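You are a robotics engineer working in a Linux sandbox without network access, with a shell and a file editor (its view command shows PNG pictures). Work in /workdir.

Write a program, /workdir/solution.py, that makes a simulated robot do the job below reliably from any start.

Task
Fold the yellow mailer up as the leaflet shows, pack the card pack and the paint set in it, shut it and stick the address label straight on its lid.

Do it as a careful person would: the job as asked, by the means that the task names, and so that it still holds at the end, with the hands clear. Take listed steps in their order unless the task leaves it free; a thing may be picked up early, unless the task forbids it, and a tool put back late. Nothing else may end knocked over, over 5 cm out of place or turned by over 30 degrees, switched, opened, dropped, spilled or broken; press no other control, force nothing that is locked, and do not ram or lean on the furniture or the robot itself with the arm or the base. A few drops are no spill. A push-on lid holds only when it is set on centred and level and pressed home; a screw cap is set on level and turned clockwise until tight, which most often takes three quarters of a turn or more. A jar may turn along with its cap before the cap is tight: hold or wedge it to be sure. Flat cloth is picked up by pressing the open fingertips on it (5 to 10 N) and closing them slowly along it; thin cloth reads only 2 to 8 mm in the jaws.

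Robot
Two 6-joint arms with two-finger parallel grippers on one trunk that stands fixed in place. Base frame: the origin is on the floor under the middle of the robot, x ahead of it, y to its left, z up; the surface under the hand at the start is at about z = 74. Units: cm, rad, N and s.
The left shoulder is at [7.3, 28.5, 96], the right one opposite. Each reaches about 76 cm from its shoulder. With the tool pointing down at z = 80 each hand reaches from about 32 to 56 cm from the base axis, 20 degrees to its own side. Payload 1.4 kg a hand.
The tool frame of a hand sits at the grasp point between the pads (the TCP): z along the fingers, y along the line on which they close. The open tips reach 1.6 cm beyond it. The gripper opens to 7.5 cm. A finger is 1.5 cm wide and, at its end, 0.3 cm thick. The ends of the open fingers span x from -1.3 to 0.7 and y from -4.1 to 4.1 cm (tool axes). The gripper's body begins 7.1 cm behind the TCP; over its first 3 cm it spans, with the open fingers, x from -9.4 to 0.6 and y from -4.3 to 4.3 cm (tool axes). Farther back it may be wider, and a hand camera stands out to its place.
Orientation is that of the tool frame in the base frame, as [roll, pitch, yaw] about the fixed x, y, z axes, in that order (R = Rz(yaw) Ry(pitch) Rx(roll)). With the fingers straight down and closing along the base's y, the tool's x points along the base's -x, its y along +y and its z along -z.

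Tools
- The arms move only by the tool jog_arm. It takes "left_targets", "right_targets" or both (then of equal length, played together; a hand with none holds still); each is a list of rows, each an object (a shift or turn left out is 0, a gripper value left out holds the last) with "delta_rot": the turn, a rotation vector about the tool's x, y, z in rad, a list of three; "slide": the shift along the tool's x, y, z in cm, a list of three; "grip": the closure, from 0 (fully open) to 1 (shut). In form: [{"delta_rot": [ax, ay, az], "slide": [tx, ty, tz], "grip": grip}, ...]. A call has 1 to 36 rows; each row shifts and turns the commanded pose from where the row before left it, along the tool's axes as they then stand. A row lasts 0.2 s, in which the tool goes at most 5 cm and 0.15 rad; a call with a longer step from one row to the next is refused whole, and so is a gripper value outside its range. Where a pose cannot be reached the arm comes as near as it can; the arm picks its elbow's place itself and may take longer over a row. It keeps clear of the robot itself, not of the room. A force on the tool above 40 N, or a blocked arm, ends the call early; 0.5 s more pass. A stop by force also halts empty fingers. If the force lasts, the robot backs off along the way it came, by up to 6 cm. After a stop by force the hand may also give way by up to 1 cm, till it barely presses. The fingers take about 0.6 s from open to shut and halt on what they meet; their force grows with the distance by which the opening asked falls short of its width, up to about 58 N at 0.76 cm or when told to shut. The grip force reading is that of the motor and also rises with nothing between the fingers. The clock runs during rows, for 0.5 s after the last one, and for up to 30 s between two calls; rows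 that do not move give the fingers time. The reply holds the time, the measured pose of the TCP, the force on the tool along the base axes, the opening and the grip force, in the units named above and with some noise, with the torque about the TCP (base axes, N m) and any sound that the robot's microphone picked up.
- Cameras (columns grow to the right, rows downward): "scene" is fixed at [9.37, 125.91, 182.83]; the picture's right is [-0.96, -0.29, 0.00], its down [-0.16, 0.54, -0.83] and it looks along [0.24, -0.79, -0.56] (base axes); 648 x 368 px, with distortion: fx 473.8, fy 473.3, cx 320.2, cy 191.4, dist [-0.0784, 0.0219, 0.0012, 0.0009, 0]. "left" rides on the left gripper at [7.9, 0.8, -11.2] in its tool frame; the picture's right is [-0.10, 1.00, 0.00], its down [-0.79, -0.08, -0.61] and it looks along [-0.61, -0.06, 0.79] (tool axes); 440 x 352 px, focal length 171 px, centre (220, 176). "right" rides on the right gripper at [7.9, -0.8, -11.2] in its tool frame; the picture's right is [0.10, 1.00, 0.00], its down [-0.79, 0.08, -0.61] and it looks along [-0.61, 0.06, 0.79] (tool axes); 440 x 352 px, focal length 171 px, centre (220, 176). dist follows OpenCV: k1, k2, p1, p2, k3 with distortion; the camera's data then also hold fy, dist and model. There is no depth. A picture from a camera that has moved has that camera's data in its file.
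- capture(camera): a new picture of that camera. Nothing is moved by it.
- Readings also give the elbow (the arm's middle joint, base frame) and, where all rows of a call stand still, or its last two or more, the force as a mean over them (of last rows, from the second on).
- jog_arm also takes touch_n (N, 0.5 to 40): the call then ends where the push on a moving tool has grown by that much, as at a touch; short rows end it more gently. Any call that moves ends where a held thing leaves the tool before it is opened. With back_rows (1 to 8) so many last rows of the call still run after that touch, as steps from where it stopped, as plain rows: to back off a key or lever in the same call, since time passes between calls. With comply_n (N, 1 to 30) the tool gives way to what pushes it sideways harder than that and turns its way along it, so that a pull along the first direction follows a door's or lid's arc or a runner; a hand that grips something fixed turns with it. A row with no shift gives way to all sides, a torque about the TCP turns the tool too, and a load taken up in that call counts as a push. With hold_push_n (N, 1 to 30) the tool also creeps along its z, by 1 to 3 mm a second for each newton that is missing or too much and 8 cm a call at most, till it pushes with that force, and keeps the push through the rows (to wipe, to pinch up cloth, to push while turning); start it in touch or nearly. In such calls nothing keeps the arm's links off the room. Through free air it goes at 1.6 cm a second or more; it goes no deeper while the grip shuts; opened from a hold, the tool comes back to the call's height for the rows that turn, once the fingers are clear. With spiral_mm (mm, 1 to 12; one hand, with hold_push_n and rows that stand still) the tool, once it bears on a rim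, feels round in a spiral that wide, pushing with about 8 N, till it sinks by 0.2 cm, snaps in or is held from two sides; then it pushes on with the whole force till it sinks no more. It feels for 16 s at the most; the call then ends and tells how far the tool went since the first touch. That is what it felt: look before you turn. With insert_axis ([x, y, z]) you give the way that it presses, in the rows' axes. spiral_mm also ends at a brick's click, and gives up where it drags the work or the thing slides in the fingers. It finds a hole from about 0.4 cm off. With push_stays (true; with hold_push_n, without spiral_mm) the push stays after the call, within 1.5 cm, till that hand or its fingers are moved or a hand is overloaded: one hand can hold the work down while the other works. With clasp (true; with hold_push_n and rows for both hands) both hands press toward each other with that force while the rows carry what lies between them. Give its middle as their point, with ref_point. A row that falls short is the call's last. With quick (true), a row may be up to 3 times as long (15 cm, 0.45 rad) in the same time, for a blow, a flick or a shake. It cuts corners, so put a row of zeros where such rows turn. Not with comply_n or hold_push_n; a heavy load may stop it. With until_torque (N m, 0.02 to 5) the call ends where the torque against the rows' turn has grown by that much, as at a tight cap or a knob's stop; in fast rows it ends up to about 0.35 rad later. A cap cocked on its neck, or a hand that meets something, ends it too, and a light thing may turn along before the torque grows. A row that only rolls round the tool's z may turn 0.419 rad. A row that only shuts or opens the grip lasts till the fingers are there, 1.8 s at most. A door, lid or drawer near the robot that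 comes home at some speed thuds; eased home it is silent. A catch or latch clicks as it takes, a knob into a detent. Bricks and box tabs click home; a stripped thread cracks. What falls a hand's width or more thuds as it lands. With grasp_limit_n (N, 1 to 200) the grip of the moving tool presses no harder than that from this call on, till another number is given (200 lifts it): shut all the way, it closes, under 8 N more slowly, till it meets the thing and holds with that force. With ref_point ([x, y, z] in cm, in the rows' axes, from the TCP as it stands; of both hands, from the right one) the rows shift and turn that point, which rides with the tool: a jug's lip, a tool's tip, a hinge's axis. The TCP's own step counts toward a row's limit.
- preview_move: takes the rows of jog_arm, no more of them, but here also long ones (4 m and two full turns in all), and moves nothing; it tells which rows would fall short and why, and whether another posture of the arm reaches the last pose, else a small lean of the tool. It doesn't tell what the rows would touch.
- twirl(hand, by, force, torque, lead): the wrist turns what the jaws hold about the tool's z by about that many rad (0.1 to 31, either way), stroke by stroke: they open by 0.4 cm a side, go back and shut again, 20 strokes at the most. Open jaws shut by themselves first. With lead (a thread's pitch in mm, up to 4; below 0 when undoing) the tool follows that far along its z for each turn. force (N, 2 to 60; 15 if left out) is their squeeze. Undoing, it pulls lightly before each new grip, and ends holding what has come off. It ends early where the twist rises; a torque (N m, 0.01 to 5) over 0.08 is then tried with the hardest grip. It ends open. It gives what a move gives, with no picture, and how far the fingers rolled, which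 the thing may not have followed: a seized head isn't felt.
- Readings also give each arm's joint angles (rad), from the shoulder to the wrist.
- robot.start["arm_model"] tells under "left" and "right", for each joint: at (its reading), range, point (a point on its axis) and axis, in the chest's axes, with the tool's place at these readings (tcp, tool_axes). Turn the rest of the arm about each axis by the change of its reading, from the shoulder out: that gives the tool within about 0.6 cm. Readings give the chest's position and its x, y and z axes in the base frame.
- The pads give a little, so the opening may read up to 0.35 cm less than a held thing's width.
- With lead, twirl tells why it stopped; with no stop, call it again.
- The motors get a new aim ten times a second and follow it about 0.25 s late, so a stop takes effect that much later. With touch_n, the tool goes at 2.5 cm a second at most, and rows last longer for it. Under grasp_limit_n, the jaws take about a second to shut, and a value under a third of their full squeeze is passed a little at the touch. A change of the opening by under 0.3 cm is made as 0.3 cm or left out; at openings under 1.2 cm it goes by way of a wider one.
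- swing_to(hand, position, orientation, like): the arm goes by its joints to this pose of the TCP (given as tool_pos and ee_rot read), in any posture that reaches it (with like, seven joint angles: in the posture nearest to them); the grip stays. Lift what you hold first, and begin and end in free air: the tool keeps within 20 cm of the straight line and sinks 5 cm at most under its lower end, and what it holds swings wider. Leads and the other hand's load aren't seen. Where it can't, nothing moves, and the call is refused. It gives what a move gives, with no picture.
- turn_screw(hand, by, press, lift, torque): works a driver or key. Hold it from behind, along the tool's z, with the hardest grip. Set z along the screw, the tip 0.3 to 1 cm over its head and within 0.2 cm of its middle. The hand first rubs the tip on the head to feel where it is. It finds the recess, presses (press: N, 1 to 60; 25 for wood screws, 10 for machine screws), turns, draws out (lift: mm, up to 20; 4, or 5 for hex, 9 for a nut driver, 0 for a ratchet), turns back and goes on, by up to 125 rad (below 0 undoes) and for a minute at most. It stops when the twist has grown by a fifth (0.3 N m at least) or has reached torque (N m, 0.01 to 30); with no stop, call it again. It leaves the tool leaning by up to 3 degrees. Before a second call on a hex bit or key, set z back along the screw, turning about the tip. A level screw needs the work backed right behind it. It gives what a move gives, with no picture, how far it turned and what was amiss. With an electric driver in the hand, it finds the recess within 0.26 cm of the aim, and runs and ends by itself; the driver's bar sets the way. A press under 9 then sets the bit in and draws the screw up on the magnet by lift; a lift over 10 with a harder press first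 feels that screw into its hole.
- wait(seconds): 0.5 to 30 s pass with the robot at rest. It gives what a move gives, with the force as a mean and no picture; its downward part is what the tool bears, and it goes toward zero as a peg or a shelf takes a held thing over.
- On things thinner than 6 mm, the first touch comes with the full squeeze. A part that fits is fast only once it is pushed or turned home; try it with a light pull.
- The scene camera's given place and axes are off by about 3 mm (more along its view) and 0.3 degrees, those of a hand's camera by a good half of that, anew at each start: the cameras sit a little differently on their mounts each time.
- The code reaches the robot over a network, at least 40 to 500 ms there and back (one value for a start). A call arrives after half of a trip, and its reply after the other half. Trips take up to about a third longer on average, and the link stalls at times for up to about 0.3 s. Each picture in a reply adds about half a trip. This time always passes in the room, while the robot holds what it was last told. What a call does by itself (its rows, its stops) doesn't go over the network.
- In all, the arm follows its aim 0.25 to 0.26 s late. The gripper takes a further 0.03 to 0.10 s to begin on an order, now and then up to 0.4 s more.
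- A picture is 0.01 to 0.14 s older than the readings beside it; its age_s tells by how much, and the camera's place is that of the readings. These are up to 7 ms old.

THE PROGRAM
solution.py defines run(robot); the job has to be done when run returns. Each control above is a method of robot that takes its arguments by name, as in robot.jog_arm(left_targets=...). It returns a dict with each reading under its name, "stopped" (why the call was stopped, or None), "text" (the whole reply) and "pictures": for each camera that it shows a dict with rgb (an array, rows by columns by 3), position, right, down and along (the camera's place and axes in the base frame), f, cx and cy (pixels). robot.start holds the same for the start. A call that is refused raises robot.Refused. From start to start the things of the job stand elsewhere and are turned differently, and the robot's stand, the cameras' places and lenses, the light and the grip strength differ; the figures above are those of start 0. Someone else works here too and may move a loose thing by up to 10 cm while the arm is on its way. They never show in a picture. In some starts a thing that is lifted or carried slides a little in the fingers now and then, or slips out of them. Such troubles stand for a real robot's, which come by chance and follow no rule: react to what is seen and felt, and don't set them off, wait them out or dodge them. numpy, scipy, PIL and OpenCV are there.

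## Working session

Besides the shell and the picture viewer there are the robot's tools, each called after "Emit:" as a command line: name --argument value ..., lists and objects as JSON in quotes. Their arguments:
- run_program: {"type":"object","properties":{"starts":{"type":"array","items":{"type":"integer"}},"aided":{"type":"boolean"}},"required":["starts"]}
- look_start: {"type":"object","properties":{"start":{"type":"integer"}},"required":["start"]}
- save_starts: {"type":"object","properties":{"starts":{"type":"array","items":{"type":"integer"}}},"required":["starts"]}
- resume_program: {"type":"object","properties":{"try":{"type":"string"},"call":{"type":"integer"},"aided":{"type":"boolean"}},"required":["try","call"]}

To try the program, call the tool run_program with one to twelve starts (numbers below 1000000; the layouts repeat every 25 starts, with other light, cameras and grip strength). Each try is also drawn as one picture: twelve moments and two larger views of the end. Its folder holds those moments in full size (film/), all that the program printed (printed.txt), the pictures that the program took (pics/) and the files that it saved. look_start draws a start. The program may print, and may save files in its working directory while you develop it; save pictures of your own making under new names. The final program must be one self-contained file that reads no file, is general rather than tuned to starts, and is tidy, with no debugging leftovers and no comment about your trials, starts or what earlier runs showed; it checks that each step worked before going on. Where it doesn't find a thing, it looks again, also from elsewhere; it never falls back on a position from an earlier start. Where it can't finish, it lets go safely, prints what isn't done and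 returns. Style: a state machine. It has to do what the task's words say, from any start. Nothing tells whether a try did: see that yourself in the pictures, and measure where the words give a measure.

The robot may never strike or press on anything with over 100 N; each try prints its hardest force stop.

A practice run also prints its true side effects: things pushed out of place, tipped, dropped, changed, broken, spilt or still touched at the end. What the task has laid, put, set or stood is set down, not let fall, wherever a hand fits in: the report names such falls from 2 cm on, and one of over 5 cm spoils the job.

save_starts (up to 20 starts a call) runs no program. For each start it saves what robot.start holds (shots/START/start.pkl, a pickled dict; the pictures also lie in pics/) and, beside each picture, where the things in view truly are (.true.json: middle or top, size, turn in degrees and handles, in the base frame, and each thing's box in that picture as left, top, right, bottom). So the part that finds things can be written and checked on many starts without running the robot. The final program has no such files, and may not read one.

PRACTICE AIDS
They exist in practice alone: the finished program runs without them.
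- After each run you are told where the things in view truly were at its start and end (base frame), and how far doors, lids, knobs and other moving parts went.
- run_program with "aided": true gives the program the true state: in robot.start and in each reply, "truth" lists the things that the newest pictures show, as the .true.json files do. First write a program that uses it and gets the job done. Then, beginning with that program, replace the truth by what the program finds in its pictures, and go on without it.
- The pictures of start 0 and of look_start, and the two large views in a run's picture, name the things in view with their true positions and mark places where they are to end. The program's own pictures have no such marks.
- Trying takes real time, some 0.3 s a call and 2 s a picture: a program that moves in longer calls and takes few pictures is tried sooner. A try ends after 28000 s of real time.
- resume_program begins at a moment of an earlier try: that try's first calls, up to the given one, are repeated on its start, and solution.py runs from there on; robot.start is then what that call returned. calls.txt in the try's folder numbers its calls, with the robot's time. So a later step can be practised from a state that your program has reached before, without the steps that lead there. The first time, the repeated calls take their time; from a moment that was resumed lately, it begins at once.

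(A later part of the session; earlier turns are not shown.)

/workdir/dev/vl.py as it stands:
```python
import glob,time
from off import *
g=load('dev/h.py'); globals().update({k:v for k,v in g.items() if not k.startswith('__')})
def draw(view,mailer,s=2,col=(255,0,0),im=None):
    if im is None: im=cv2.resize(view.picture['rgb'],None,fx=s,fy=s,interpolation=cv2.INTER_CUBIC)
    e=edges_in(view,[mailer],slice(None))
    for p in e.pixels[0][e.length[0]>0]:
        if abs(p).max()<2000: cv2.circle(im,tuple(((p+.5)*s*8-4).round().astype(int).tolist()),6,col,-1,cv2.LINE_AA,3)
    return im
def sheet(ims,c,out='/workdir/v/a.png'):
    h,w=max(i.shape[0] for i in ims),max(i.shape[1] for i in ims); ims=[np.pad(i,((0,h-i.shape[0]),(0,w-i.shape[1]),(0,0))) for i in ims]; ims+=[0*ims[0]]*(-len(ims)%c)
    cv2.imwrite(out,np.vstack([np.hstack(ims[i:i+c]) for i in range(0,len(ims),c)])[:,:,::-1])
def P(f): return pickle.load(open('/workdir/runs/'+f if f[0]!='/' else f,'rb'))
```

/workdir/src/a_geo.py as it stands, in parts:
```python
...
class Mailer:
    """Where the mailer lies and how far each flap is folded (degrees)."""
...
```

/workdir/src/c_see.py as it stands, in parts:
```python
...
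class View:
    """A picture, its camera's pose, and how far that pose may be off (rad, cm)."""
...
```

```bash
cd /workdir; grep -E "^Could|LOOK|== CK|EFFORTS|SLIDE|NOWAY" runs/069_start1/out.txt | cut -c1-210 | head -120
```

```text
== CK 0 find the mailer t=0 
== CK 5 calibrate the arms t=6 
== CK 58 make room to crease t=124 
 EFFORTS 36 0 -90: 6.0 | 40 -3 -90: 8.6 | 38 -3 -90: 3.9 | 39 -2 -100: 12.4 | 40 -3 -80: 4.1
== CK 58 crease the front wall t=124 
 LOOK #61 144s cpu0.2 fit 0.38 off -0.04 -0.03 0.0° |  | ERR  
 LOOK #71 156s cpu0.3 fit 0.39 off -0.08 -0.04 0.1° | fr=14 | ERR  
 LOOK #79 168s cpu0.3 fit 0.36 off 0.01 0.02 0.1° | fr=29 | ERR  
 LOOK #82 171s cpu0.3 fit 0.31 off 0.02 0.02 0.0° | fr=29 | ERR  
 LOOK #93 188s cpu0.4 fit 0.32 off 0.05 -0.47 -0.3° | fr=60 | ERR fr 63>89(60) 
== CK 93 crease the right back ear t=188 fr=60
 LOOK #96 194s cpu0.3 fit 0.50 off 0.06 -0.01 -0.3° | fr=60 | ERR fr 89>83(60) 
 LOOK #106 206s cpu0.3 fit 0.48 off 0.13 0.04 -0.1° | fr=60 Rbe=14 | ERR fr 83>83(60) 
 LOOK #118 221s cpu0.3 fit 0.49 off 0.03 0.04 -0.2° | fr=59 Rbe=23 | ERR fr 83>82(59) 
 LOOK #121 225s cpu0.2 fit 0.32 off 0.01 0.13 -0.3° | fr=59 Rbe=23 | ERR fr 82>82(59) 
 LOOK #132 244s cpu0.3 fit 0.46 off 0.17 0.03 -0.1° | fr=59 Rbe=63 | ERR fr 82>82(59) 
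== CK 132 crease the left back ear t=244 fr=59 Rbe=63
 LOOK #136 250s cpu0.3 fit 0.51 off 0.07 -0.02 0.1° | fr=59 Rbe=63 | ERR fr 82>81(59) 
 LOOK #144 262s cpu0.3 fit 0.53 off -0.12 0.05 0.1° | fr=59 Lbe=22 | ERR fr 81>81(59) 
 LOOK #147 265s cpu0.3 fit 0.51 off -0.03 0.03 0.0° | fr=59 Lbe=22 | ERR fr 81>81(59) 
 LOOK #159 285s cpu0.6 fit 0.56 off -0.07 -0.05 0.2° | fr=59 Lbe=68 | ERR fr 81>81(59) Lbe 70>76(68) 
== CK 159 crease the right inner wall t=285 fr=59 Lbe=68 Rbe=62
 LOOK #163 291s cpu0.6 fit 0.46 off -0.00 -0.08 -0.0° | fr=59 Rbe=62 | ERR fr 81>81(59) 
 LOOK #173 305s cpu0.6 fit 0.46 off 0.08 0.04 -0.2° | fr=59 Rbe=62 Ri=22 | ERR fr 81>80(59) 
 LOOK #176 309s cpu0.6 fit 0.30 off -0.00 -0.01 0.0° | fr=59 Rbe=62 Ri=22 | ERR fr 80>78(59) 
 LOOK #187 330s cpu0.7 fit 0.39 off 0.16 0.02 0.0° | fr=59 Rbe=62 Ri=69 | ERR fr 78>75(59) Ri 74>73(69) 
== CK 187 crease the left inner wall t=330 fr=59 Lbe=68 Ri=69 Rbe=62
 LOOK #191 337s cpu0.7 fit 0.44 off -0.02 -0.07 -0.1° | fr=59 Ri=69 Lbe=67 | ERR fr 75>71(59) Lbe 68>77(67) 
 LOOK #200 349s cpu0.4 fit 0.46 off -0.10 -0.10 -0.0° | fr=59 Ri=69 Lbe=67 Li=22 | ERR Lbe 77>75(67) 
 LOOK #203 352s cpu0.3 fit 0.38 off -0.02 0.00 -0.2° | fr=59 Ri=69 Lbe=67 Li=22 | ERR Lbe 75>71(67) 
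 LOOK #215 372s cpu0.4 fit 0.42 off -0.10 0.08 -0.1° | fr=59 Ri=68 Lbe=67 Li=69 | ERR  
== CK 215 make room to fold the first side t=372 fr=59 Li=69 Lbe=67 Ri=68 Rbe=62
 EFFORTS 36 1 -92: 0.9
== CK 215 stand the front wall up t=372 fr=59 Li=69 Lbe=67 Ri=68 Rbe=62
 LOOK #218 377s cpu0.4 fit 0.37 off 0.04 0.05 -0.2° | fr=59 Rbe=62 Lbe=67 Li=69 | ERR Lbe 71>71(67) 
 LOOK #223 384s cpu0.7 fit 0.32 off 0.06 0.03 0.1° | fr=59 Lbe=67 Li=69 | ERR Lbe 71>60(67) 
 LOOK #228 392s cpu0.8 fit 0.41 off 0.12 -0.08 0.0° | fr=78 Rfe=-4 Lfe=-4 Lbe=67 Li=69 | ERR Lfe -2>3(-4) 
 LOOK #231 395s cpu0.7 fit 0.40 off 0.14 0.00 -0.1° | fr=78 Rfe=-4 Lfe=-4 Lbe=67 Li=69 | ERR Lfe 3>2(-4) 
 LOOK #236 403s cpu0.7 fit 0.45 off 0.12 -0.02 0.2° | fr=83 Rfe=-7 Lfe=-7 Lbe=67 Li=69 | ERR  
== CK 236 fold the first ears in t=403 Lfe=-7 fr=83 Li=69 Lbe=67 Ri=68 Rfe=-7 Rbe=62
 LOOK #239 409s cpu0.7 fit 0.42 off 0.17 -0.04 -0.4° | fr=83 Rfe=-7 Ri=68 Lfe=-7 Lbe=67 Li=69 | ERR fr 84>87(83) 
 LOOK #244 418s cpu0.8 fit 0.30 off 0.22 -0.03 -0.3° | fr=83 Rfe=2 Ri=68 Lfe=-7 Lbe=67 Li=68 | ERR Lfe -7>5(-7) Rfe 86>100(2) 
 LOOK #247 422s cpu0.7 fit 0.40 off 0.17 -0.02 -0.1° | fr=83 Rbe=62 Ri=68 Lfe=-7 Lbe=67 Li=68 | ERR  
 LOOK #252 430s cpu0.4 fit 0.43 off 0.20 -0.05 -0.4° | fr=83 Rbe=89 Ri=68 Lfe=-7 Lbe=67 Li=68 | ERR  
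== CK 252 raise the first side wall t=430 Lfe=-7 fr=83 Li=68 Lbe=67 Ri=68 Rfe=2 Rbe=89
 LOOK #255 433s cpu0.7 fit 0.46 off 0.14 -0.05 -0.1° | fr=83 Rfe=2 Ri=68 Lfe=-7 Lbe=67 Li=68 | ERR Rfe 171>177(2) 
Could not raise the first side wall: stopped in row 2 (left hand): the force on the tool passed its limit at 40 N (the readings are from after the stop); the commanded pose is now the measured one.
 LOOK #273 464s cpu2.1 fit 0.39 off -0.03 -0.02 0.1° | Ri=69 Lfe=-7 Lo=4 Li=68 | ERR Lfe -4>0(-7) Li 67>73(68) Ri 24>74(69) Rfe 177>176(0) 
== CK 273 make room to fold the first side t=464 Lfe=-7 Lo=4 fr=83 Li=68 Lbe=67 Ri=69 Rbe=89
 EFFORTS 36 1 -91: x3 | 39 0 -90: x3 | 39 -3 -90: x3 | 41 0 -90: x3 | 39 0 -100: x3 | 40 0 -80: x3 | 41 -3 -90: x3 | 39 -6 -90: x3 | 39 -3 -100: x3 | 39 -3 -80: x3 | 38 0 -80: x3 | 41 -6 -90: x3 | 41 0 -100: x3
== CK 273 raise the first side wall t=464 Lfe=-7 Lo=4 fr=83 Li=68 Lbe=67 Ri=69 Rbe=89
 LOOK #276 478s cpu0.4 fit 0.40 off -0.03 0.03 0.1° | fr=83 Rbe=89 Lfe=-7 Lbe=67 Lo=4 Li=68 | ERR Rfe 176>176(0) 
 LOOK #281 484s cpu0.7 fit 0.37 off 0.09 0.01 -0.2° | fr=83 Ri=69 Lfe=-7 Lbe=56 Lo=4 Li=68 | ERR Rfe 176>169(0) 
 LOOK #292 503s cpu1.0 fit 0.36 off 0.18 -0.09 -0.6° | fr=66 Rfe=-10 Ro=48 Ri=26 Lfe=-8 Lbe=56 Lo=5 Li=68 | ERR fr 84>76(66) Rfe 169>177(-10) 
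== CK 292 raise the back wall t=503 Lfe=-8 Lo=5 fr=66 Li=68 Lbe=56 Ri=26 Rfe=-10 Ro=48 Rbe=89
Could not raise the back wall: no room to pinch a flap.
 LOOK #301 520s cpu2.0 fit 0.35 off 0.14 0.00 -0.0° | Rfe=-10 Ro=48 Ri=26 Lfe=-8 Lo=5 Li=68 | ERR Li 68>73(68) Ri 23>31(26) Rfe 177>182(-10) 
== CK 301 make room to fold the first side t=520 Lfe=-8 Lo=5 fr=66 Li=68 Lbe=56 Ri=26 Rfe=-10 Ro=48 Rbe=88
 EFFORTS 36 -1 -94: x3 | 39 0 -90: x3 | 39 -3 -90: x3 | 41 0 -90: x3 | 39 0 -100: x3 | 40 0 -80: x3 | 41 -3 -90: x3 | 39 -6 -90: x3 | 39 -3 -100: x3 | 39 -3 -80: x3 | 38 0 -80: x3 | 41 -6 -90: x3 | 41 0 -100: x
== CK 301 raise the back wall t=520 Lfe=-8 Lo=5 fr=66 Li=68 Lbe=56 Ri=26 Rfe=-10 Ro=48 Rbe=88
Could not raise the back wall: no room to pinch a flap.
 LOOK #303 520s cpu2.0 fit 0.35 off 0.13 -0.04 0.0° | Rfe=-10 Ro=48 Ri=26 Lfe=-8 Lo=5 Li=68 | ERR Li 73>74(68) Rfe 182>183(-10) 
== CK 303 make room to fold the first side t=520 Lfe=-8 Lo=5 fr=66 Li=68 Lbe=56 Ri=26 Rfe=-10 Ro=48 Rbe=88
 EFFORTS 36 -1 -94: x3 | 39 0 -90: x3 | 39 -3 -90: x3 | 41 0 -90: x3 | 39 0 -100: x3 | 40 0 -80: x3 | 41 -3 -90: x3 | 39 -6 -90: x3 | 39 -3 -100: x3 | 39 -3 -80: x3 | 38 0 -80: x3 | 41 -6 -90: x3 | 41 0 -100: x
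== CK 303 raise the back wall t=520 Lfe=-8 Lo=5 fr=66 Li=68 Lbe=56 Ri=26 Rfe=-10 Ro=48 Rbe=88
Could not raise the back wall: no room to pinch a flap.
 LOOK #305 520s cpu1.8 fit 0.35 off 0.16 -0.04 0.0° | Rfe=-10 Ro=48 Ri=26 Lfe=-8 Lo=5 Li=68 | ERR Li 74>73(68) Rfe 183>183(-10) 
== CK 305 make room to fold the first side t=520 Lfe=-8 Lo=5 fr=66 Li=68 Lbe=56 Ri=26 Rfe=-10 Ro=48 Rbe=88
 EFFORTS 36 -1 -94: x3 | 39 0 -90: x3 | 39 -3 -90: x3 | 41 0 -90: x3 | 39 0 -100: x3 | 40 0 -80: x3 | 41 -3 -90: x3 | 39 -6 -90: x3 | 39 -3 -100: x3 | 39 -3 -80: x3 | 38 0 -80: x3 | 41 0 -100: x3 | 41 -6 -90: x
== CK 305 raise the back wall t=520 Lfe=-8 Lo=5 fr=66 Li=68 Lbe=56 Ri=26 Rfe=-10 Ro=48 Rbe=88
Could not raise the back wall: no room to pinch a flap.
 LOOK #307 520s cpu1.8 fit 0.34 off 0.18 -0.04 0.1° | Rfe=-10 Ro=48 Ri=26 Lfe=-8 Lo=5 Li=68 | ERR Li 73>73(68) Ri 30>31(26) Rfe 183>183(-10) 
== CK 307 make room to fold the first side t=520 Lfe=-8 Lo=5 fr=66 Li=68 Lbe=56 Ri=26 Rfe=-10 Ro=48 Rbe=88
 EFFORTS 36 -1 -94: x3 | 39 0 -90: x3 | 39 -3 -90: x3 | 41 0 -90: x3 | 39 0 -100: x3 | 40 0 -80: x3 | 41 -3 -90: x3 | 39 -6 -90: x3 | 39 -3 -100: x3 | 39 -3 -80: x3 | 38 0 -80: x3 | 41 0 -100: x3 | 41 -6 -90: x
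== CK 307 raise the back wall t=520 Lfe=-8 Lo=5 fr=66 Li=68 Lbe=56 Ri=26 Rfe=-10 Ro=48 Rbe=88
Could not raise the back wall: no room to pinch a flap.
```

```bash
cd /workdir/dev; cat > sl.py <<'E'
from vl import *
ims=[]
for f in sys.argv[1:]:
    run,n=f.split(':'); d=P('%s/look_%04d.pkl'%(run,int(n)))
    for pic,cam in zip(d['pics'],d['cams']):
        v=View(pic,cam); im=draw(v,Mailer(*d['true']),2,(0,0,255)); ims.append(draw(v,Mailer(*d['got']),2,(255,0,0),im))
sheet(ims,2)
E
python3 sl.py 069_start1:93 069_start1:244
```

```text
(no output)
```

View /workdir/v/a.png

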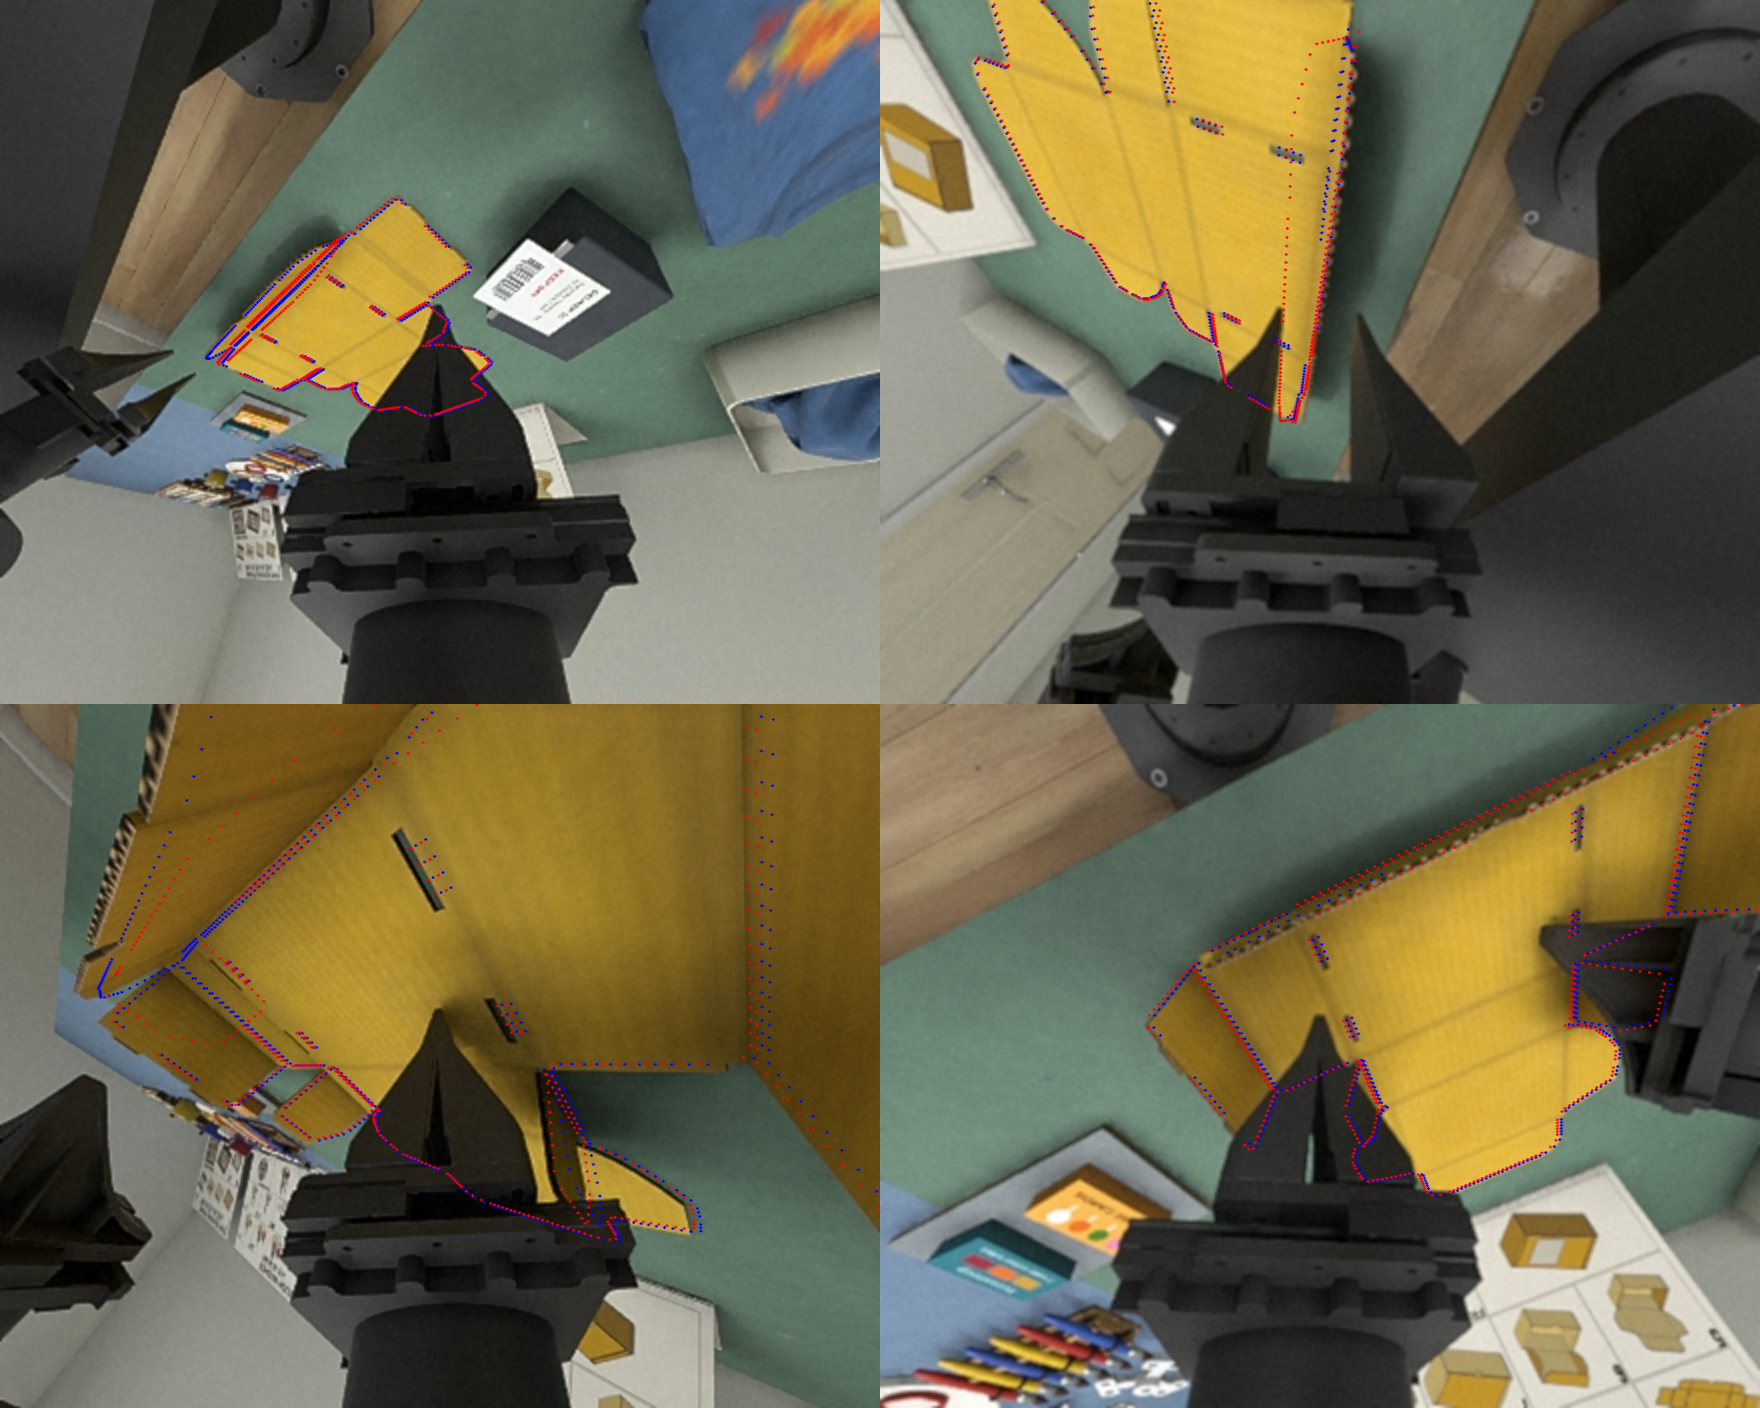

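```bash
cd /workdir; sed -n '/== CK 236/,/== CK 273/p' runs/069_start1/out.txt | cut -c1-190 | head -60
```

```text
== CK 236 fold the first ears in t=403 Lfe=-7 fr=83 Li=69 Lbe=67 Ri=68 Rfe=-7 Rbe=62
 > sweep a flap round right (yaw 151 tilt 11, (-0.4, 4), 148) cost 1.4 k1 trunk/cam:1.7 Ri/finger9:2.6
#237 409s r [11.8 -10.1 7.7] m[-0 0.11 0.07] 0.3° F [-2 2 -1] o0.00 
 LOOK #239 409s cpu0.7 fit 0.42 off 0.17 -0.04 -0.4° | fr=83 Rfe=-7 Ri=68 Lfe=-7 Lbe=67 Li=69 | ERR fr 84>87(83) 
#240 414s r [6.3 -5.2 3.3] m[0.55 -1.09 0.05] 2.5° F [1 1 1] o0.00 Rfe=1 fr=123 Rr=1 
#242 418s r [10.3 -2.7 8.9] m[-0.32 -0.3 -0.06] 1.1° F [0 -1 -2] o0.00 fr=83 
 LOOK #244 418s cpu0.8 fit 0.30 off 0.22 -0.03 -0.3° | fr=83 Rfe=2 Ri=68 Lfe=-7 Lbe=67 Li=68 | ERR Lfe -7>5(-7) Rfe 86>100(2) 
 > sweep a flap round right (yaw 180 tilt 11, (0, 4), 152) cost 0.7 k5 ba/finger0:2.5 other:6.9
#245 422s r [13.1 8.9 6.4] m[-0.12 -0.11 0.24] 0.4° F [0 -2 -1] o0.00 
 LOOK #247 422s cpu0.7 fit 0.40 off 0.17 -0.02 -0.1° | fr=83 Rbe=62 Ri=68 Lfe=-7 Lbe=67 Li=68 | ERR  
#248 426s r [5 9.4 1.5] m[-0.46 0.12 -0 ] 0.8° F [2 -4 2] o0.00 Rbe=161 
#250 430s r [10.6 9 9 ] m[0.03 0 -0.15] 0.7° F [-0 0 -2] o0.00 Rbe=89 
 LOOK #252 430s cpu0.4 fit 0.43 off 0.20 -0.05 -0.4° | fr=83 Rbe=89 Ri=68 Lfe=-7 Lbe=67 Li=68 | ERR  
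== CK 252 raise the first side wall t=430 Lfe=-7 fr=83 Li=68 Lbe=67 Ri=68 Rfe=2 Rbe=89
 > pinch a flap right ((-2, 0, 1), 2.4, 68.5, (Ro=48 Ri=60, Ro=96 Ri=12)) cost 1.1 k4 j4:2.4 other:2.6
#253 433s r [19.6 2 9.7] m[-0.09 0.07 -0.1 ] 0.3° F [-0 2 -1] o4.61 
 LOOK #255 433s cpu0.7 fit 0.46 off 0.14 -0.05 -0.1° | fr=83 Rfe=2 Ri=68 Lfe=-7 Lbe=67 Li=68 | ERR Rfe 171>177(2) 
#256 435s r [17.7 2.2 4.3] m[0.09 0.23 0.03] 0.4° F [0 -0 1] o4.61 
#257 436s r [17.7 1.9 4.2] m[0.09 -0.11 -0.1 ] 0.4° F [1 -1 0] o4.61 
#258 438s r [17.2 1.9 3.6] m[-0.04 -0.04 0.03] 0.2° F [-0 -0 1] o0.60 
#259 440s r [17.2 1.9 3.6] m[-0.03 -0.05 0.02] 0.2° F [1 -1 1] o0.27 
#260 441s r [17.2 1.9 3.6] m[-0.12 -0.06 0.05] 0.2° F [-1 -1 0] o0.21 
#262 446s r [12.5 1.7 11.8] m[5.01 -0.21 1.56] 10.5° F [19 -5 -1] o0.22 lag8.2/0.31 Ri=88 Rr=11 Ro=2 Lo=18 ba=4 fr=113 Lfe=-21 |box -0.6 -0.1 3.0 0° t18 
#263 449s r [16.4 2 7.2] m[1.58 -0.02 -1.43] 4.3° F [1 3 -4] o0.21 Ri=63 Rr=5 Lo=8 ba=1 Lfe=-17 fr=92 |box -0.1 0.0 1.1 0° t7 
#265 451s l [-5.8 2.3 1.1] m[-0.12 0 0.73] 0.4° F [1 -1 23] o0.00 lag8.2/0.25 Ri=69 Lo=4 Rr=0 Ro=0 Lfe=-7 fr=83 
#265 451s r [16.3 1.9 7.2] m[1.42 -0.08 -1.4 ] 3.9° F [-0 -0 -0] o1.51 stopped in row 2 (left hand): the force on the tool passed its limit at 40 
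Could not raise the first side wall: stopped in row 2 (left hand): the force on the tool passed its limit at 40 N (the readings are from after the stop); the commanded pose is now the measur
#266 452s r [16.3 1.9 7.2] m[0.01 0.02 0.01] 0.3° F [-0 -1 0] o3.01 
#267 454s r [17.5 1.8 15.9] m[0.1 -0.07 -0.17] 0.5° F [-0 2 -1] o3.01 
#268 456s l [-5.9 2 1.1] m[-0.1 -0.28 0.03] 0.5° F [1 -0 -0] o1.48 |box -0.3 0.1 -0.1 0° t0 
#269 459s l [-8.5 2 9 ] m[-0.07 -0.11 -0.44] 2.0° F [1 2 -2] o1.50 |box -0.3 0.1 -0.1 0° t0 
#270 462s r [30 -3.9 19.4] m[-0.08 -0.13 -0.06] 0.6° F [-1 2 1] o0.00 |box -0.3 0.1 -0.1 0° t0 
#271 464s l [-28.7 -5.3 19.6] m[0.45 0.11 0.12] 2.0° F [0 4 2] o0.00 |box -0.3 0.1 -0.1 0° t0 
 LOOK #273 464s cpu2.1 fit 0.39 off -0.03 -0.02 0.1° | Ri=69 Lfe=-7 Lo=4 Li=68 | ERR Lfe -4>0(-7) Li 67>73(68) Ri 24>74(69) Rfe 177>176(0) 
== CK 273 make room to fold the first side t=464 Lfe=-7 Lo=4 fr=83 Li=68 Lbe=67 Ri=69 Rbe=89
```

```bash
cd /workdir; grep -E "^Could|LOOK|== CK|SLIDE|NOWAY" runs/069_start11/out.txt | cut -c1-170 | sed 's/cpu[0-9.]* //' | head -90
```

```text
== CK 0 find the mailer t=0 
== CK 5 calibrate the arms t=6 
== CK 56 make room to crease t=110 
 SLIDE 45.8 -6.9 -117 > 39.0 -6.0 -110 2
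 LOOK #59 133s fit 0.38 off 0.08 -0.04 0.2° |  | ERR  
 LOOK #67 144s fit 0.45 off 0.01 -0.06 0.2° | fr=11 | ERR  
 LOOK #78 158s fit 0.36 off 0.05 -0.06 0.1° | fr=27 | ERR Rfe -1>4(0) 
 LOOK #82 166s fit 0.39 off 0.07 0.09 -0.0° | fr=27 | ERR  
Could not make room to crease: a pose was out of reach.
 LOOK #94 185s fit 0.39 off -0.01 0.09 0.0° |  | ERR  
== CK 94 make room to crease t=185 fr=30
== CK 94 crease the front wall t=185 fr=30
 LOOK #97 196s fit 0.43 off 0.01 0.16 0.2° | fr=30 | ERR  
 LOOK #108 213s fit 0.37 off 0.08 0.07 0.1° | fr=60 | ERR  
== CK 108 crease the right back ear t=213 fr=60
 LOOK #111 218s fit 0.64 off 0.16 0.13 0.0° | fr=60 | ERR  
 LOOK #119 230s fit 0.61 off 0.22 0.14 0.1° | fr=60 Rbe=18 | ERR  
 LOOK #128 242s fit 0.64 off 0.19 0.09 0.1° | fr=59 Rbe=31 | ERR  
 LOOK #131 245s fit 0.45 off 0.13 0.19 -0.0° | fr=59 Rbe=31 | ERR  
 LOOK #142 264s fit 0.58 off 0.17 0.12 -0.1° | fr=59 Rbe=63 | ERR  
== CK 142 crease the left back ear t=264 fr=59 Rbe=63
 LOOK #145 267s fit 0.61 off 0.00 0.19 0.2° | fr=59 Rbe=63 | ERR  
 LOOK #156 282s fit 0.62 off 0.01 0.07 0.4° | fr=59 Rbe=62 Lbe=21 | ERR  
 LOOK #160 290s fit 0.42 off 0.14 0.09 0.2° | fr=59 Lbe=21 | ERR  
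 LOOK #172 309s fit 0.52 off -0.02 0.08 0.1° | fr=59 Lbe=58 | ERR Lbe 60>64(58) 
== CK 172 crease the right inner wall t=309 fr=59 Rbe=62 Lbe=58
 LOOK #176 316s fit 0.40 off 0.04 -0.04 0.1° | fr=59 Rbe=62 | ERR  
 LOOK #186 329s fit 0.39 off 0.11 -0.00 -0.1° | fr=59 Rbe=62 Ri=22 | ERR  
 LOOK #189 332s fit 0.31 off 0.07 -0.01 -0.4° | fr=59 Rbe=62 Ri=22 | ERR  
 LOOK #200 352s fit 0.33 off 0.13 0.08 -0.4° | fr=59 Rbe=62 Ri=59 | ERR  
== CK 200 crease the left inner wall t=352 fr=59 Ri=59 Rbe=62 Lbe=58
 LOOK #204 359s fit 0.44 off 0.06 0.05 0.2° | fr=59 Ri=59 Lbe=58 | ERR  
 LOOK #216 374s fit 0.43 off -0.09 0.06 0.1° | fr=59 Ri=58 Lbe=58 Li=22 | ERR  
 LOOK #219 377s fit 0.37 off -0.08 0.08 -0.0° | fr=59 Ri=58 Lbe=58 Li=22 | ERR  
 LOOK #230 395s fit 0.39 off -0.04 0.01 -0.0° | fr=59 Ri=58 Lbe=57 Li=68 | ERR  
== CK 230 make room to fold the first side t=395 fr=59 Ri=58 Rbe=62 Lbe=57 Li=68
== CK 230 stand the front wall up t=395 fr=59 Ri=58 Rbe=62 Lbe=57 Li=68
 LOOK #234 403s fit 0.33 off 0.05 -0.01 0.1° | fr=59 Rbe=62 Ri=58 Lbe=57 | ERR  
 LOOK #239 409s fit 0.41 off 0.03 0.00 -0.1° | fr=59 Rbe=62 Ri=58 Lbe=57 | ERR  
 LOOK #244 417s fit 0.45 off 0.02 0.04 0.1° | fr=78 Rfe=-6 Rbe=62 Ri=58 Lfe=-6 Lbe=57 | ERR  
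== CK 244 fold the first ears in t=417 fr=78 Rfe=-6 Lfe=-6 Ri=58 Rbe=62 Lbe=57 Li=68
 LOOK #247 420s fit 0.50 off -0.00 0.08 0.3° | fr=78 Rfe=-6 Rbe=62 Ri=58 Lfe=-6 Li=68 | ERR  
 LOOK #252 428s fit 0.42 off -0.01 0.07 0.3° | fr=78 Rfe=-6 Rbe=62 Ri=58 Lfe=2 Li=68 | ERR Lfe 86>12(2) 
 LOOK #255 430s fit 0.45 off -0.01 0.03 0.3° | fr=78 Rfe=-6 Rbe=62 Ri=58 Lfe=2 Li=68 | ERR  
 LOOK #260 439s fit 0.41 off 0.03 -0.09 0.2° | fr=78 Rfe=-6 Rbe=62 Ri=58 Lfe=5 Li=68 | ERR  
Could not fold the first ears in: a flap does not stay up.
 LOOK #268 451s fit 0.49 off 0.36 0.09 -0.6° | fr=78 Rfe=-6 Rbe=62 Ri=58 | ERR  
== CK 268 make room to fold the first side t=451 fr=78 Rfe=-6 Lfe=5 Ri=58 Rbe=62 Lbe=57 Li=68
 LOOK #271 458s fit 0.39 off 0.10 0.00 -0.0° | fr=78 Rfe=-6 Rbe=62 Ri=58 Lbe=57 | ERR Lbe 67>66(57) 
 LOOK #276 464s fit 0.48 off 0.08 -0.05 0.3° | fr=78 Rfe=-6 Rbe=62 Ri=58 Lfe=5 Lbe=57 | ERR  
 LOOK #281 472s fit 0.50 off 0.03 -0.02 0.1° | fr=82 Rfe=-7 Rbe=62 Ri=58 Lfe=-5 Lbe=57 | ERR  
== CK 281 fold the first ears in t=472 fr=82 Rfe=-7 Lfe=-5 Ri=58 Rbe=62 Lbe=57 Li=68
 LOOK #284 474s fit 0.50 off -0.03 -0.05 0.3° | fr=82 Rfe=-7 Rbe=62 Ri=58 Lfe=-5 Li=68 | ERR  
 LOOK #289 483s fit 0.38 off 0.03 0.04 0.3° | fr=82 Rfe=-7 Rbe=62 Ri=58 Li=68 | ERR Lfe 86>106(0) 
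 LOOK #292 485s fit 0.40 off -0.04 0.10 0.5° | fr=82 Rfe=-7 Rbe=62 Lbe=57 Li=68 | ERR  
 LOOK #297 492s fit 0.42 off -0.01 0.12 0.6° | fr=82 Rfe=-7 Rbe=62 Lbe=92 Li=68 | ERR  
== CK 297 raise the first side wall t=492 fr=82 Rfe=-7 Ri=58 Rbe=62 Lbe=92 Li=68
 LOOK #300 495s fit 0.38 off 0.01 -0.02 0.4° | fr=82 Rfe=-7 Rbe=62 Ri=58 Li=68 | ERR Lfe 105>116(0) 
 LOOK #311 512s fit 0.37 off 0.10 -0.10 0.2° | fr=82 Rfe=-7 Rbe=62 Ri=57 Lbe=92 Li=68 | ERR Lfe 116>116(0) 
Could not raise the first side wall: a side wall does not stay up.
 LOOK #319 525s fit 0.50 off 0.30 0.10 -0.3° | fr=82 Rfe=-7 Rbe=62 Ri=57 | ERR  
== CK 319 make room to fold the first side t=525 fr=82 Rfe=-7 Ri=57 Rbe=62 Lr=2 Lbe=92 Li=68
== CK 319 raise the first side wall t=525 fr=82 Rfe=-7 Ri=57 Rbe=62 Lr=2 Lbe=92 Li=68
 LOOK #322 530s fit 0.39 off 0.10 -0.09 -0.0° | fr=82 Rfe=-7 Rbe=62 Ri=57 Lbe=92 | ERR Lfe 125>132(0) 
 LOOK #327 537s fit 0.31 off 0.06 -0.22 0.2° | fr=82 Rfe=-7 Rbe=62 Ri=57 Lr=2 Li=68 | ERR Lfe 132>143(0) Li 72>74(68) 
 LOOK #339 555s fit 0.32 off -0.01 -0.10 0.1° | fr=82 Rfe=-7 Rbe=61 Ro=4 Ri=57 Lr=3 Li=68 | ERR Lfe 143>144(0) 
Could not raise the first side wall: a side wall does not stay up.
 LOOK #347 569s fit 0.52 off 0.26 0.07 -0.2° | fr=82 Rfe=-7 Rbe=61 Ro=4 Ri=57 Li=68 | ERR Li 70>75(68) 
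== CK 347 make room to fold the first side t=569 fr=82 Rfe=-7 Ri=57 Ro=4 Rbe=61 Lr=3 Lbe=92 Li=68
== CK 347 raise the first side wall t=569 fr=82 Rfe=-7 Ri=57 Ro=4 Rbe=61 Lr=3 Lbe=92 Li=68
 LOOK #350 574s fit 0.42 off 0.09 -0.12 0.0° | fr=82 Rfe=-7 Rbe=61 Ro=4 Ri=57 Lbe=92 | ERR Lfe 132>137(0) 
 LOOK #355 580s fit 0.28 off 0.13 -0.21 0.1° | fr=82 Rfe=-7 Rbe=61 Ro=4 Ri=57 Lr=3 Li=68 | ERR Lfe 137>143(0) Li 74>73(68) 
Could not raise the first side wall: stopped in row 2 (right hand): the force on the tool passed its limit at 40 N (the readings are from after the stop); the commanded p
 LOOK #372 606s fit 0.35 off 0.19 -0.10 -0.1° | fr=82 Rfe=-7 Rbe=61 Ro=4 Ri=57 | ERR fr 83>86(82) Ri 57>62(57) 
== CK 372 make room to fold the first side t=606 fr=82 Rfe=-7 Ri=57 Ro=4 Rbe=61 Lr=4 Lbe=92 Li=68
== CK 372 raise the first side wall t=606 fr=82 Rfe=-7 Ri=57 Ro=4 Rbe=61 Lr=4 Lbe=92 Li=68
 LOOK #375 621s fit 0.42 off 0.13 0.04 0.3° | fr=82 Rfe=-7 Rbe=61 Ro=4 Ri=57 Lbe=92 | ERR Lfe 145>164(-0) 
 LOOK #380 628s fit 0.43 off 0.08 -0.04 0.3° | fr=82 Rfe=-7 Rbe=61 Ro=4 Ri=57 Lr=4 Li=67 | ERR Lfe 164>179(-0) 
 LOOK #391 644s fit 0.47 off -0.03 -0.03 0.5° | fr=82 Rfe=-8 Rbe=61 Ro=5 Ri=57 Lbe=92 Lr=5 Li=68 | ERR Lfe 179>171(-0) Rbe 58>56(61) Lr -0>-0(5) Li 7>74(68) 
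Could not raise the first side wall: a side wall does not stay up.
 LOOK #399 658s fit 0.49 off 0.23 -0.05 -0.3° | fr=82 Rfe=-8 Rbe=61 Ro=4 Ri=56 | ERR fr 81>86(82) Ri 57>68(56) 
== CK 399 make room to fold the first side t=658 fr=82 Rfe=-8 Ri=56 Ro=4 Rbe=61 Lr=5 Lbe=92 Li=68
== CK 399 raise the first side wall t=658 fr=82 Rfe=-8 Ri=56 Ro=4 Rbe=61 Lr=5 Lbe=92 Li=68
 LOOK #402 671s fit 0.43 off 0.09 0.01 0.0° | fr=82 Rfe=-8 Rbe=61 Ro=4 Ri=56 Lbe=92 | ERR Ri 68>61(56) 
Could not raise the first side wall: stopped in row 3 (right hand): the force on the tool passed its limit at 40 N (the readings are from after the stop); the commanded p
```

```bash
cd /workdir; sed -n '/== CK 55/,$p' runs/069_start21/out.txt | cut -c1-200 | head -70
```

```text
== CK 55 make room to crease t=110 
 EFFORTS 44 3 -105: x1 | 39 7 -90: x1 | 41 7 -90: x1 | 39 7 -80: 6.3 | 39 7 -100: 2.2 | 39 10 -85: 2.5 | 41 7 -80: x1 | 41 7 -100: 7.5 | 37 7 -90: 1.3
 SLIDE 44.0 3.3 -105 > 37.0 7.0 -90 2
 > flip a flap right ((-4.5, -25, -1), 48) cost 1.0 k2 Rfe/finger0:3.9 j4:4.1
#56 131s r [4.3 -8.5 5.5] m[-0.18 0.12 0.05] 0.2° F [1 -0 1] o7.50 
 LOOK #58 131s cpu0.4 fit 0.37 off 0.12 -0.07 0.0° |  | ERR  
#59 133s r [4.6 -8.7 0.7] m[0.14 0.12 -0.27] 0.7° F [3 -1 1] o7.50 
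#60 134s r [4.5 -8.9 0.7] m[0.02 -0.12 -0.3 ] 0.2° F [-1 2 -2] o7.50 
#61 135s r [4.6 -8.9 0.7] m[0.08 -0.04 -0.28] 0.3° F [-2 2 -0] o7.50 
#62 136s r [4.5 -8.8 0.9] m[0.04 -0.01 -0.08] 0.2° F [0 0 -2] o7.50 
#63 137s r [4.5 -9 0.5] m[-0.01 -0.2 0.23] 1.8° F [-0 4 19] o7.45 lag8.8/0.27 
#64 138s r [4.5 -9 0.5] m[-0.01 -0.49 0.22] 1.5° F [1 -0 16] o6.67 lag8.3/0.26 
#66 144s r [4.4 -6.7 2.5] m[-0.11 0.16 0.03] 1.7° F [1 -2 15] o4.30 lag7.0/0.16 fr=6 
#67 146s r [4.6 -8.8 6 ] m[0.09 -0.02 0.2 ] 0.5° F [-2 2 0] o7.50 
 LOOK #69 146s cpu0.3 fit 0.38 off 0.03 -0.06 0.2° | fr=6 | ERR  
#70 148s r [4.4 -8.7 1.2] m[-0.13 0.09 0.28] 0.2° F [-0 0 1] o7.50 
#71 148s r [4.5 -8.9 0.9] m[-0.01 -0.08 -0.01] 0.6° F [0 -0 1] o7.50 
#72 150s r [4.7 -9.1 0.5] m[0.16 -0.25 0.26] 1.5° F [1 2 20] o7.45 lag9.0/0.26 
#73 151s r [4.8 -8.8 0.5] m[0.25 -0.33 0.19] 1.6° F [1 -1 18] o6.65 lag8.5/0.25 
#75 156s r [4.6 -7.6 3 ] m[0.06 -0.71 0.59] 1.6° F [-0 -0 18] o5.66 lag7.9/0.18 fr=54 
#76 158s r [4.6 -9.1 5.6] m[0.05 -0.27 -0.16] 0.5° F [-3 3 0] o7.50 fr=23 
 LOOK #78 158s cpu0.3 fit 0.40 off -0.03 -0.07 0.0° | fr=23 | ERR Rfe 4>5(0) 
 > pinch a flap left ((4.5, 0, 1), 2.4, 70.4, (, )) cost 1.3 k3 Lfe/finger4:3.7 trunk/link1:8.4
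#79 162s r [35.1 -3.5 19.2] m[-0.06 0.09 -0.27] 0.4° F [-1 3 1] o2.14 
#80 166s l [-4.3 -11.9 6.4] m[0.24 -0.19 -0.11] 0.3° F [-0 -1 1] o4.60 
 LOOK #82 166s cpu0.3 fit 0.32 off -0.01 0.30 -0.2° | fr=23 | ERR fr 23>19(23) 
#83 168s l [-4.5 -10.1 1.3] m[-0.05 0.04 0.17] 0.3° F [-1 -2 2] o4.60 
#84 169s l [-4.5 -9.5 1 ] m[0.01 0.39 0.22] 0.6° F [1 2 -1] o2.71 fr=21 
#85 171s l [-4.5 -9.4 1.7] m[0.02 1.08 0.92] 2.8° F [1 -1 6] o1.86 fr=29 
#86 173s l [-4.6 -7.1 4.8] m[-0.06 0.27 0.49] 1.1° F [0 -1 -1] o0.25 fr=64 ba=3 |box -0.0 0.2 0.5 -1° t4 
#88 176s l [-4.3 -6.8 4.5] m[0.22 0.6 0.24] 1.5° F [-2 -0 1] o0.25 |box 0.1 0.6 0.4 -1° t3 
#89 178s l [-4.6 -8.9 3.1] m[-0.09 0.61 0.56] 14.9° F [0 0 2] o0.25 fr=47 ba=0 |box -0.1 -0.4 0.0 -1° t0 a pose was out of reach
Could not make room to crease: a pose was out of reach.
#90 180s l [-4.8 -9 3 ] m[-0.21 -0.11 -0.12] 0.6° F [-1 1 1] o1.77 fr=38 |box -0.4 -0.3 0.0 -1° t0 
#91 181s l [-5 -9.6 3.1] m[-0.44 2.66 -7.78] 0.8° F [1 1 -1] o1.77 fr=35 |box -0.4 -0.3 0.0 -1° t0 a pose was out of reach
#92 184s l [-20.3 -0.9 21.7] m[2.28 4.89 2.25] 16.5° F [5 1 2] o0.30 lag5.0/0.26 fr=45 ba=5 |box -15.6 8.6 17.6 38° t57 
 LOOK #94 184s cpu2.8 fit -0.62 -0.52 off 6.99 -16.36 -38.0° | fr=45 ba=5 | ERR fr 34>34(45) ba -0>-0(5) TILT 57
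Could not make room to crease: the mailer does not look as it should.
 LOOK #96 184s cpu2.8 fit -0.66 -0.48 off 6.64 -16.55 -39.0° | fr=45 ba=5 | ERR fr 34>34(45) ba -0>-0(5) TILT 57
Could not make room to crease: the mailer does not look as it should.
 LOOK #98 184s cpu3.0 fit -0.66 -0.70 off 6.64 -16.55 -39.0° | fr=45 ba=5 | ERR fr 34>34(45) ba -0>-0(5) TILT 57
Could not make room to crease: the mailer does not look as it should.
 LOOK #100 184s cpu2.9 fit -0.69 -0.67 off 6.64 -16.55 -39.0° | fr=45 ba=5 | ERR fr 34>34(45) ba -0>-0(5) TILT 57
Could not make room to crease: the mailer does not look as it should.
END make room to crease t=184
```

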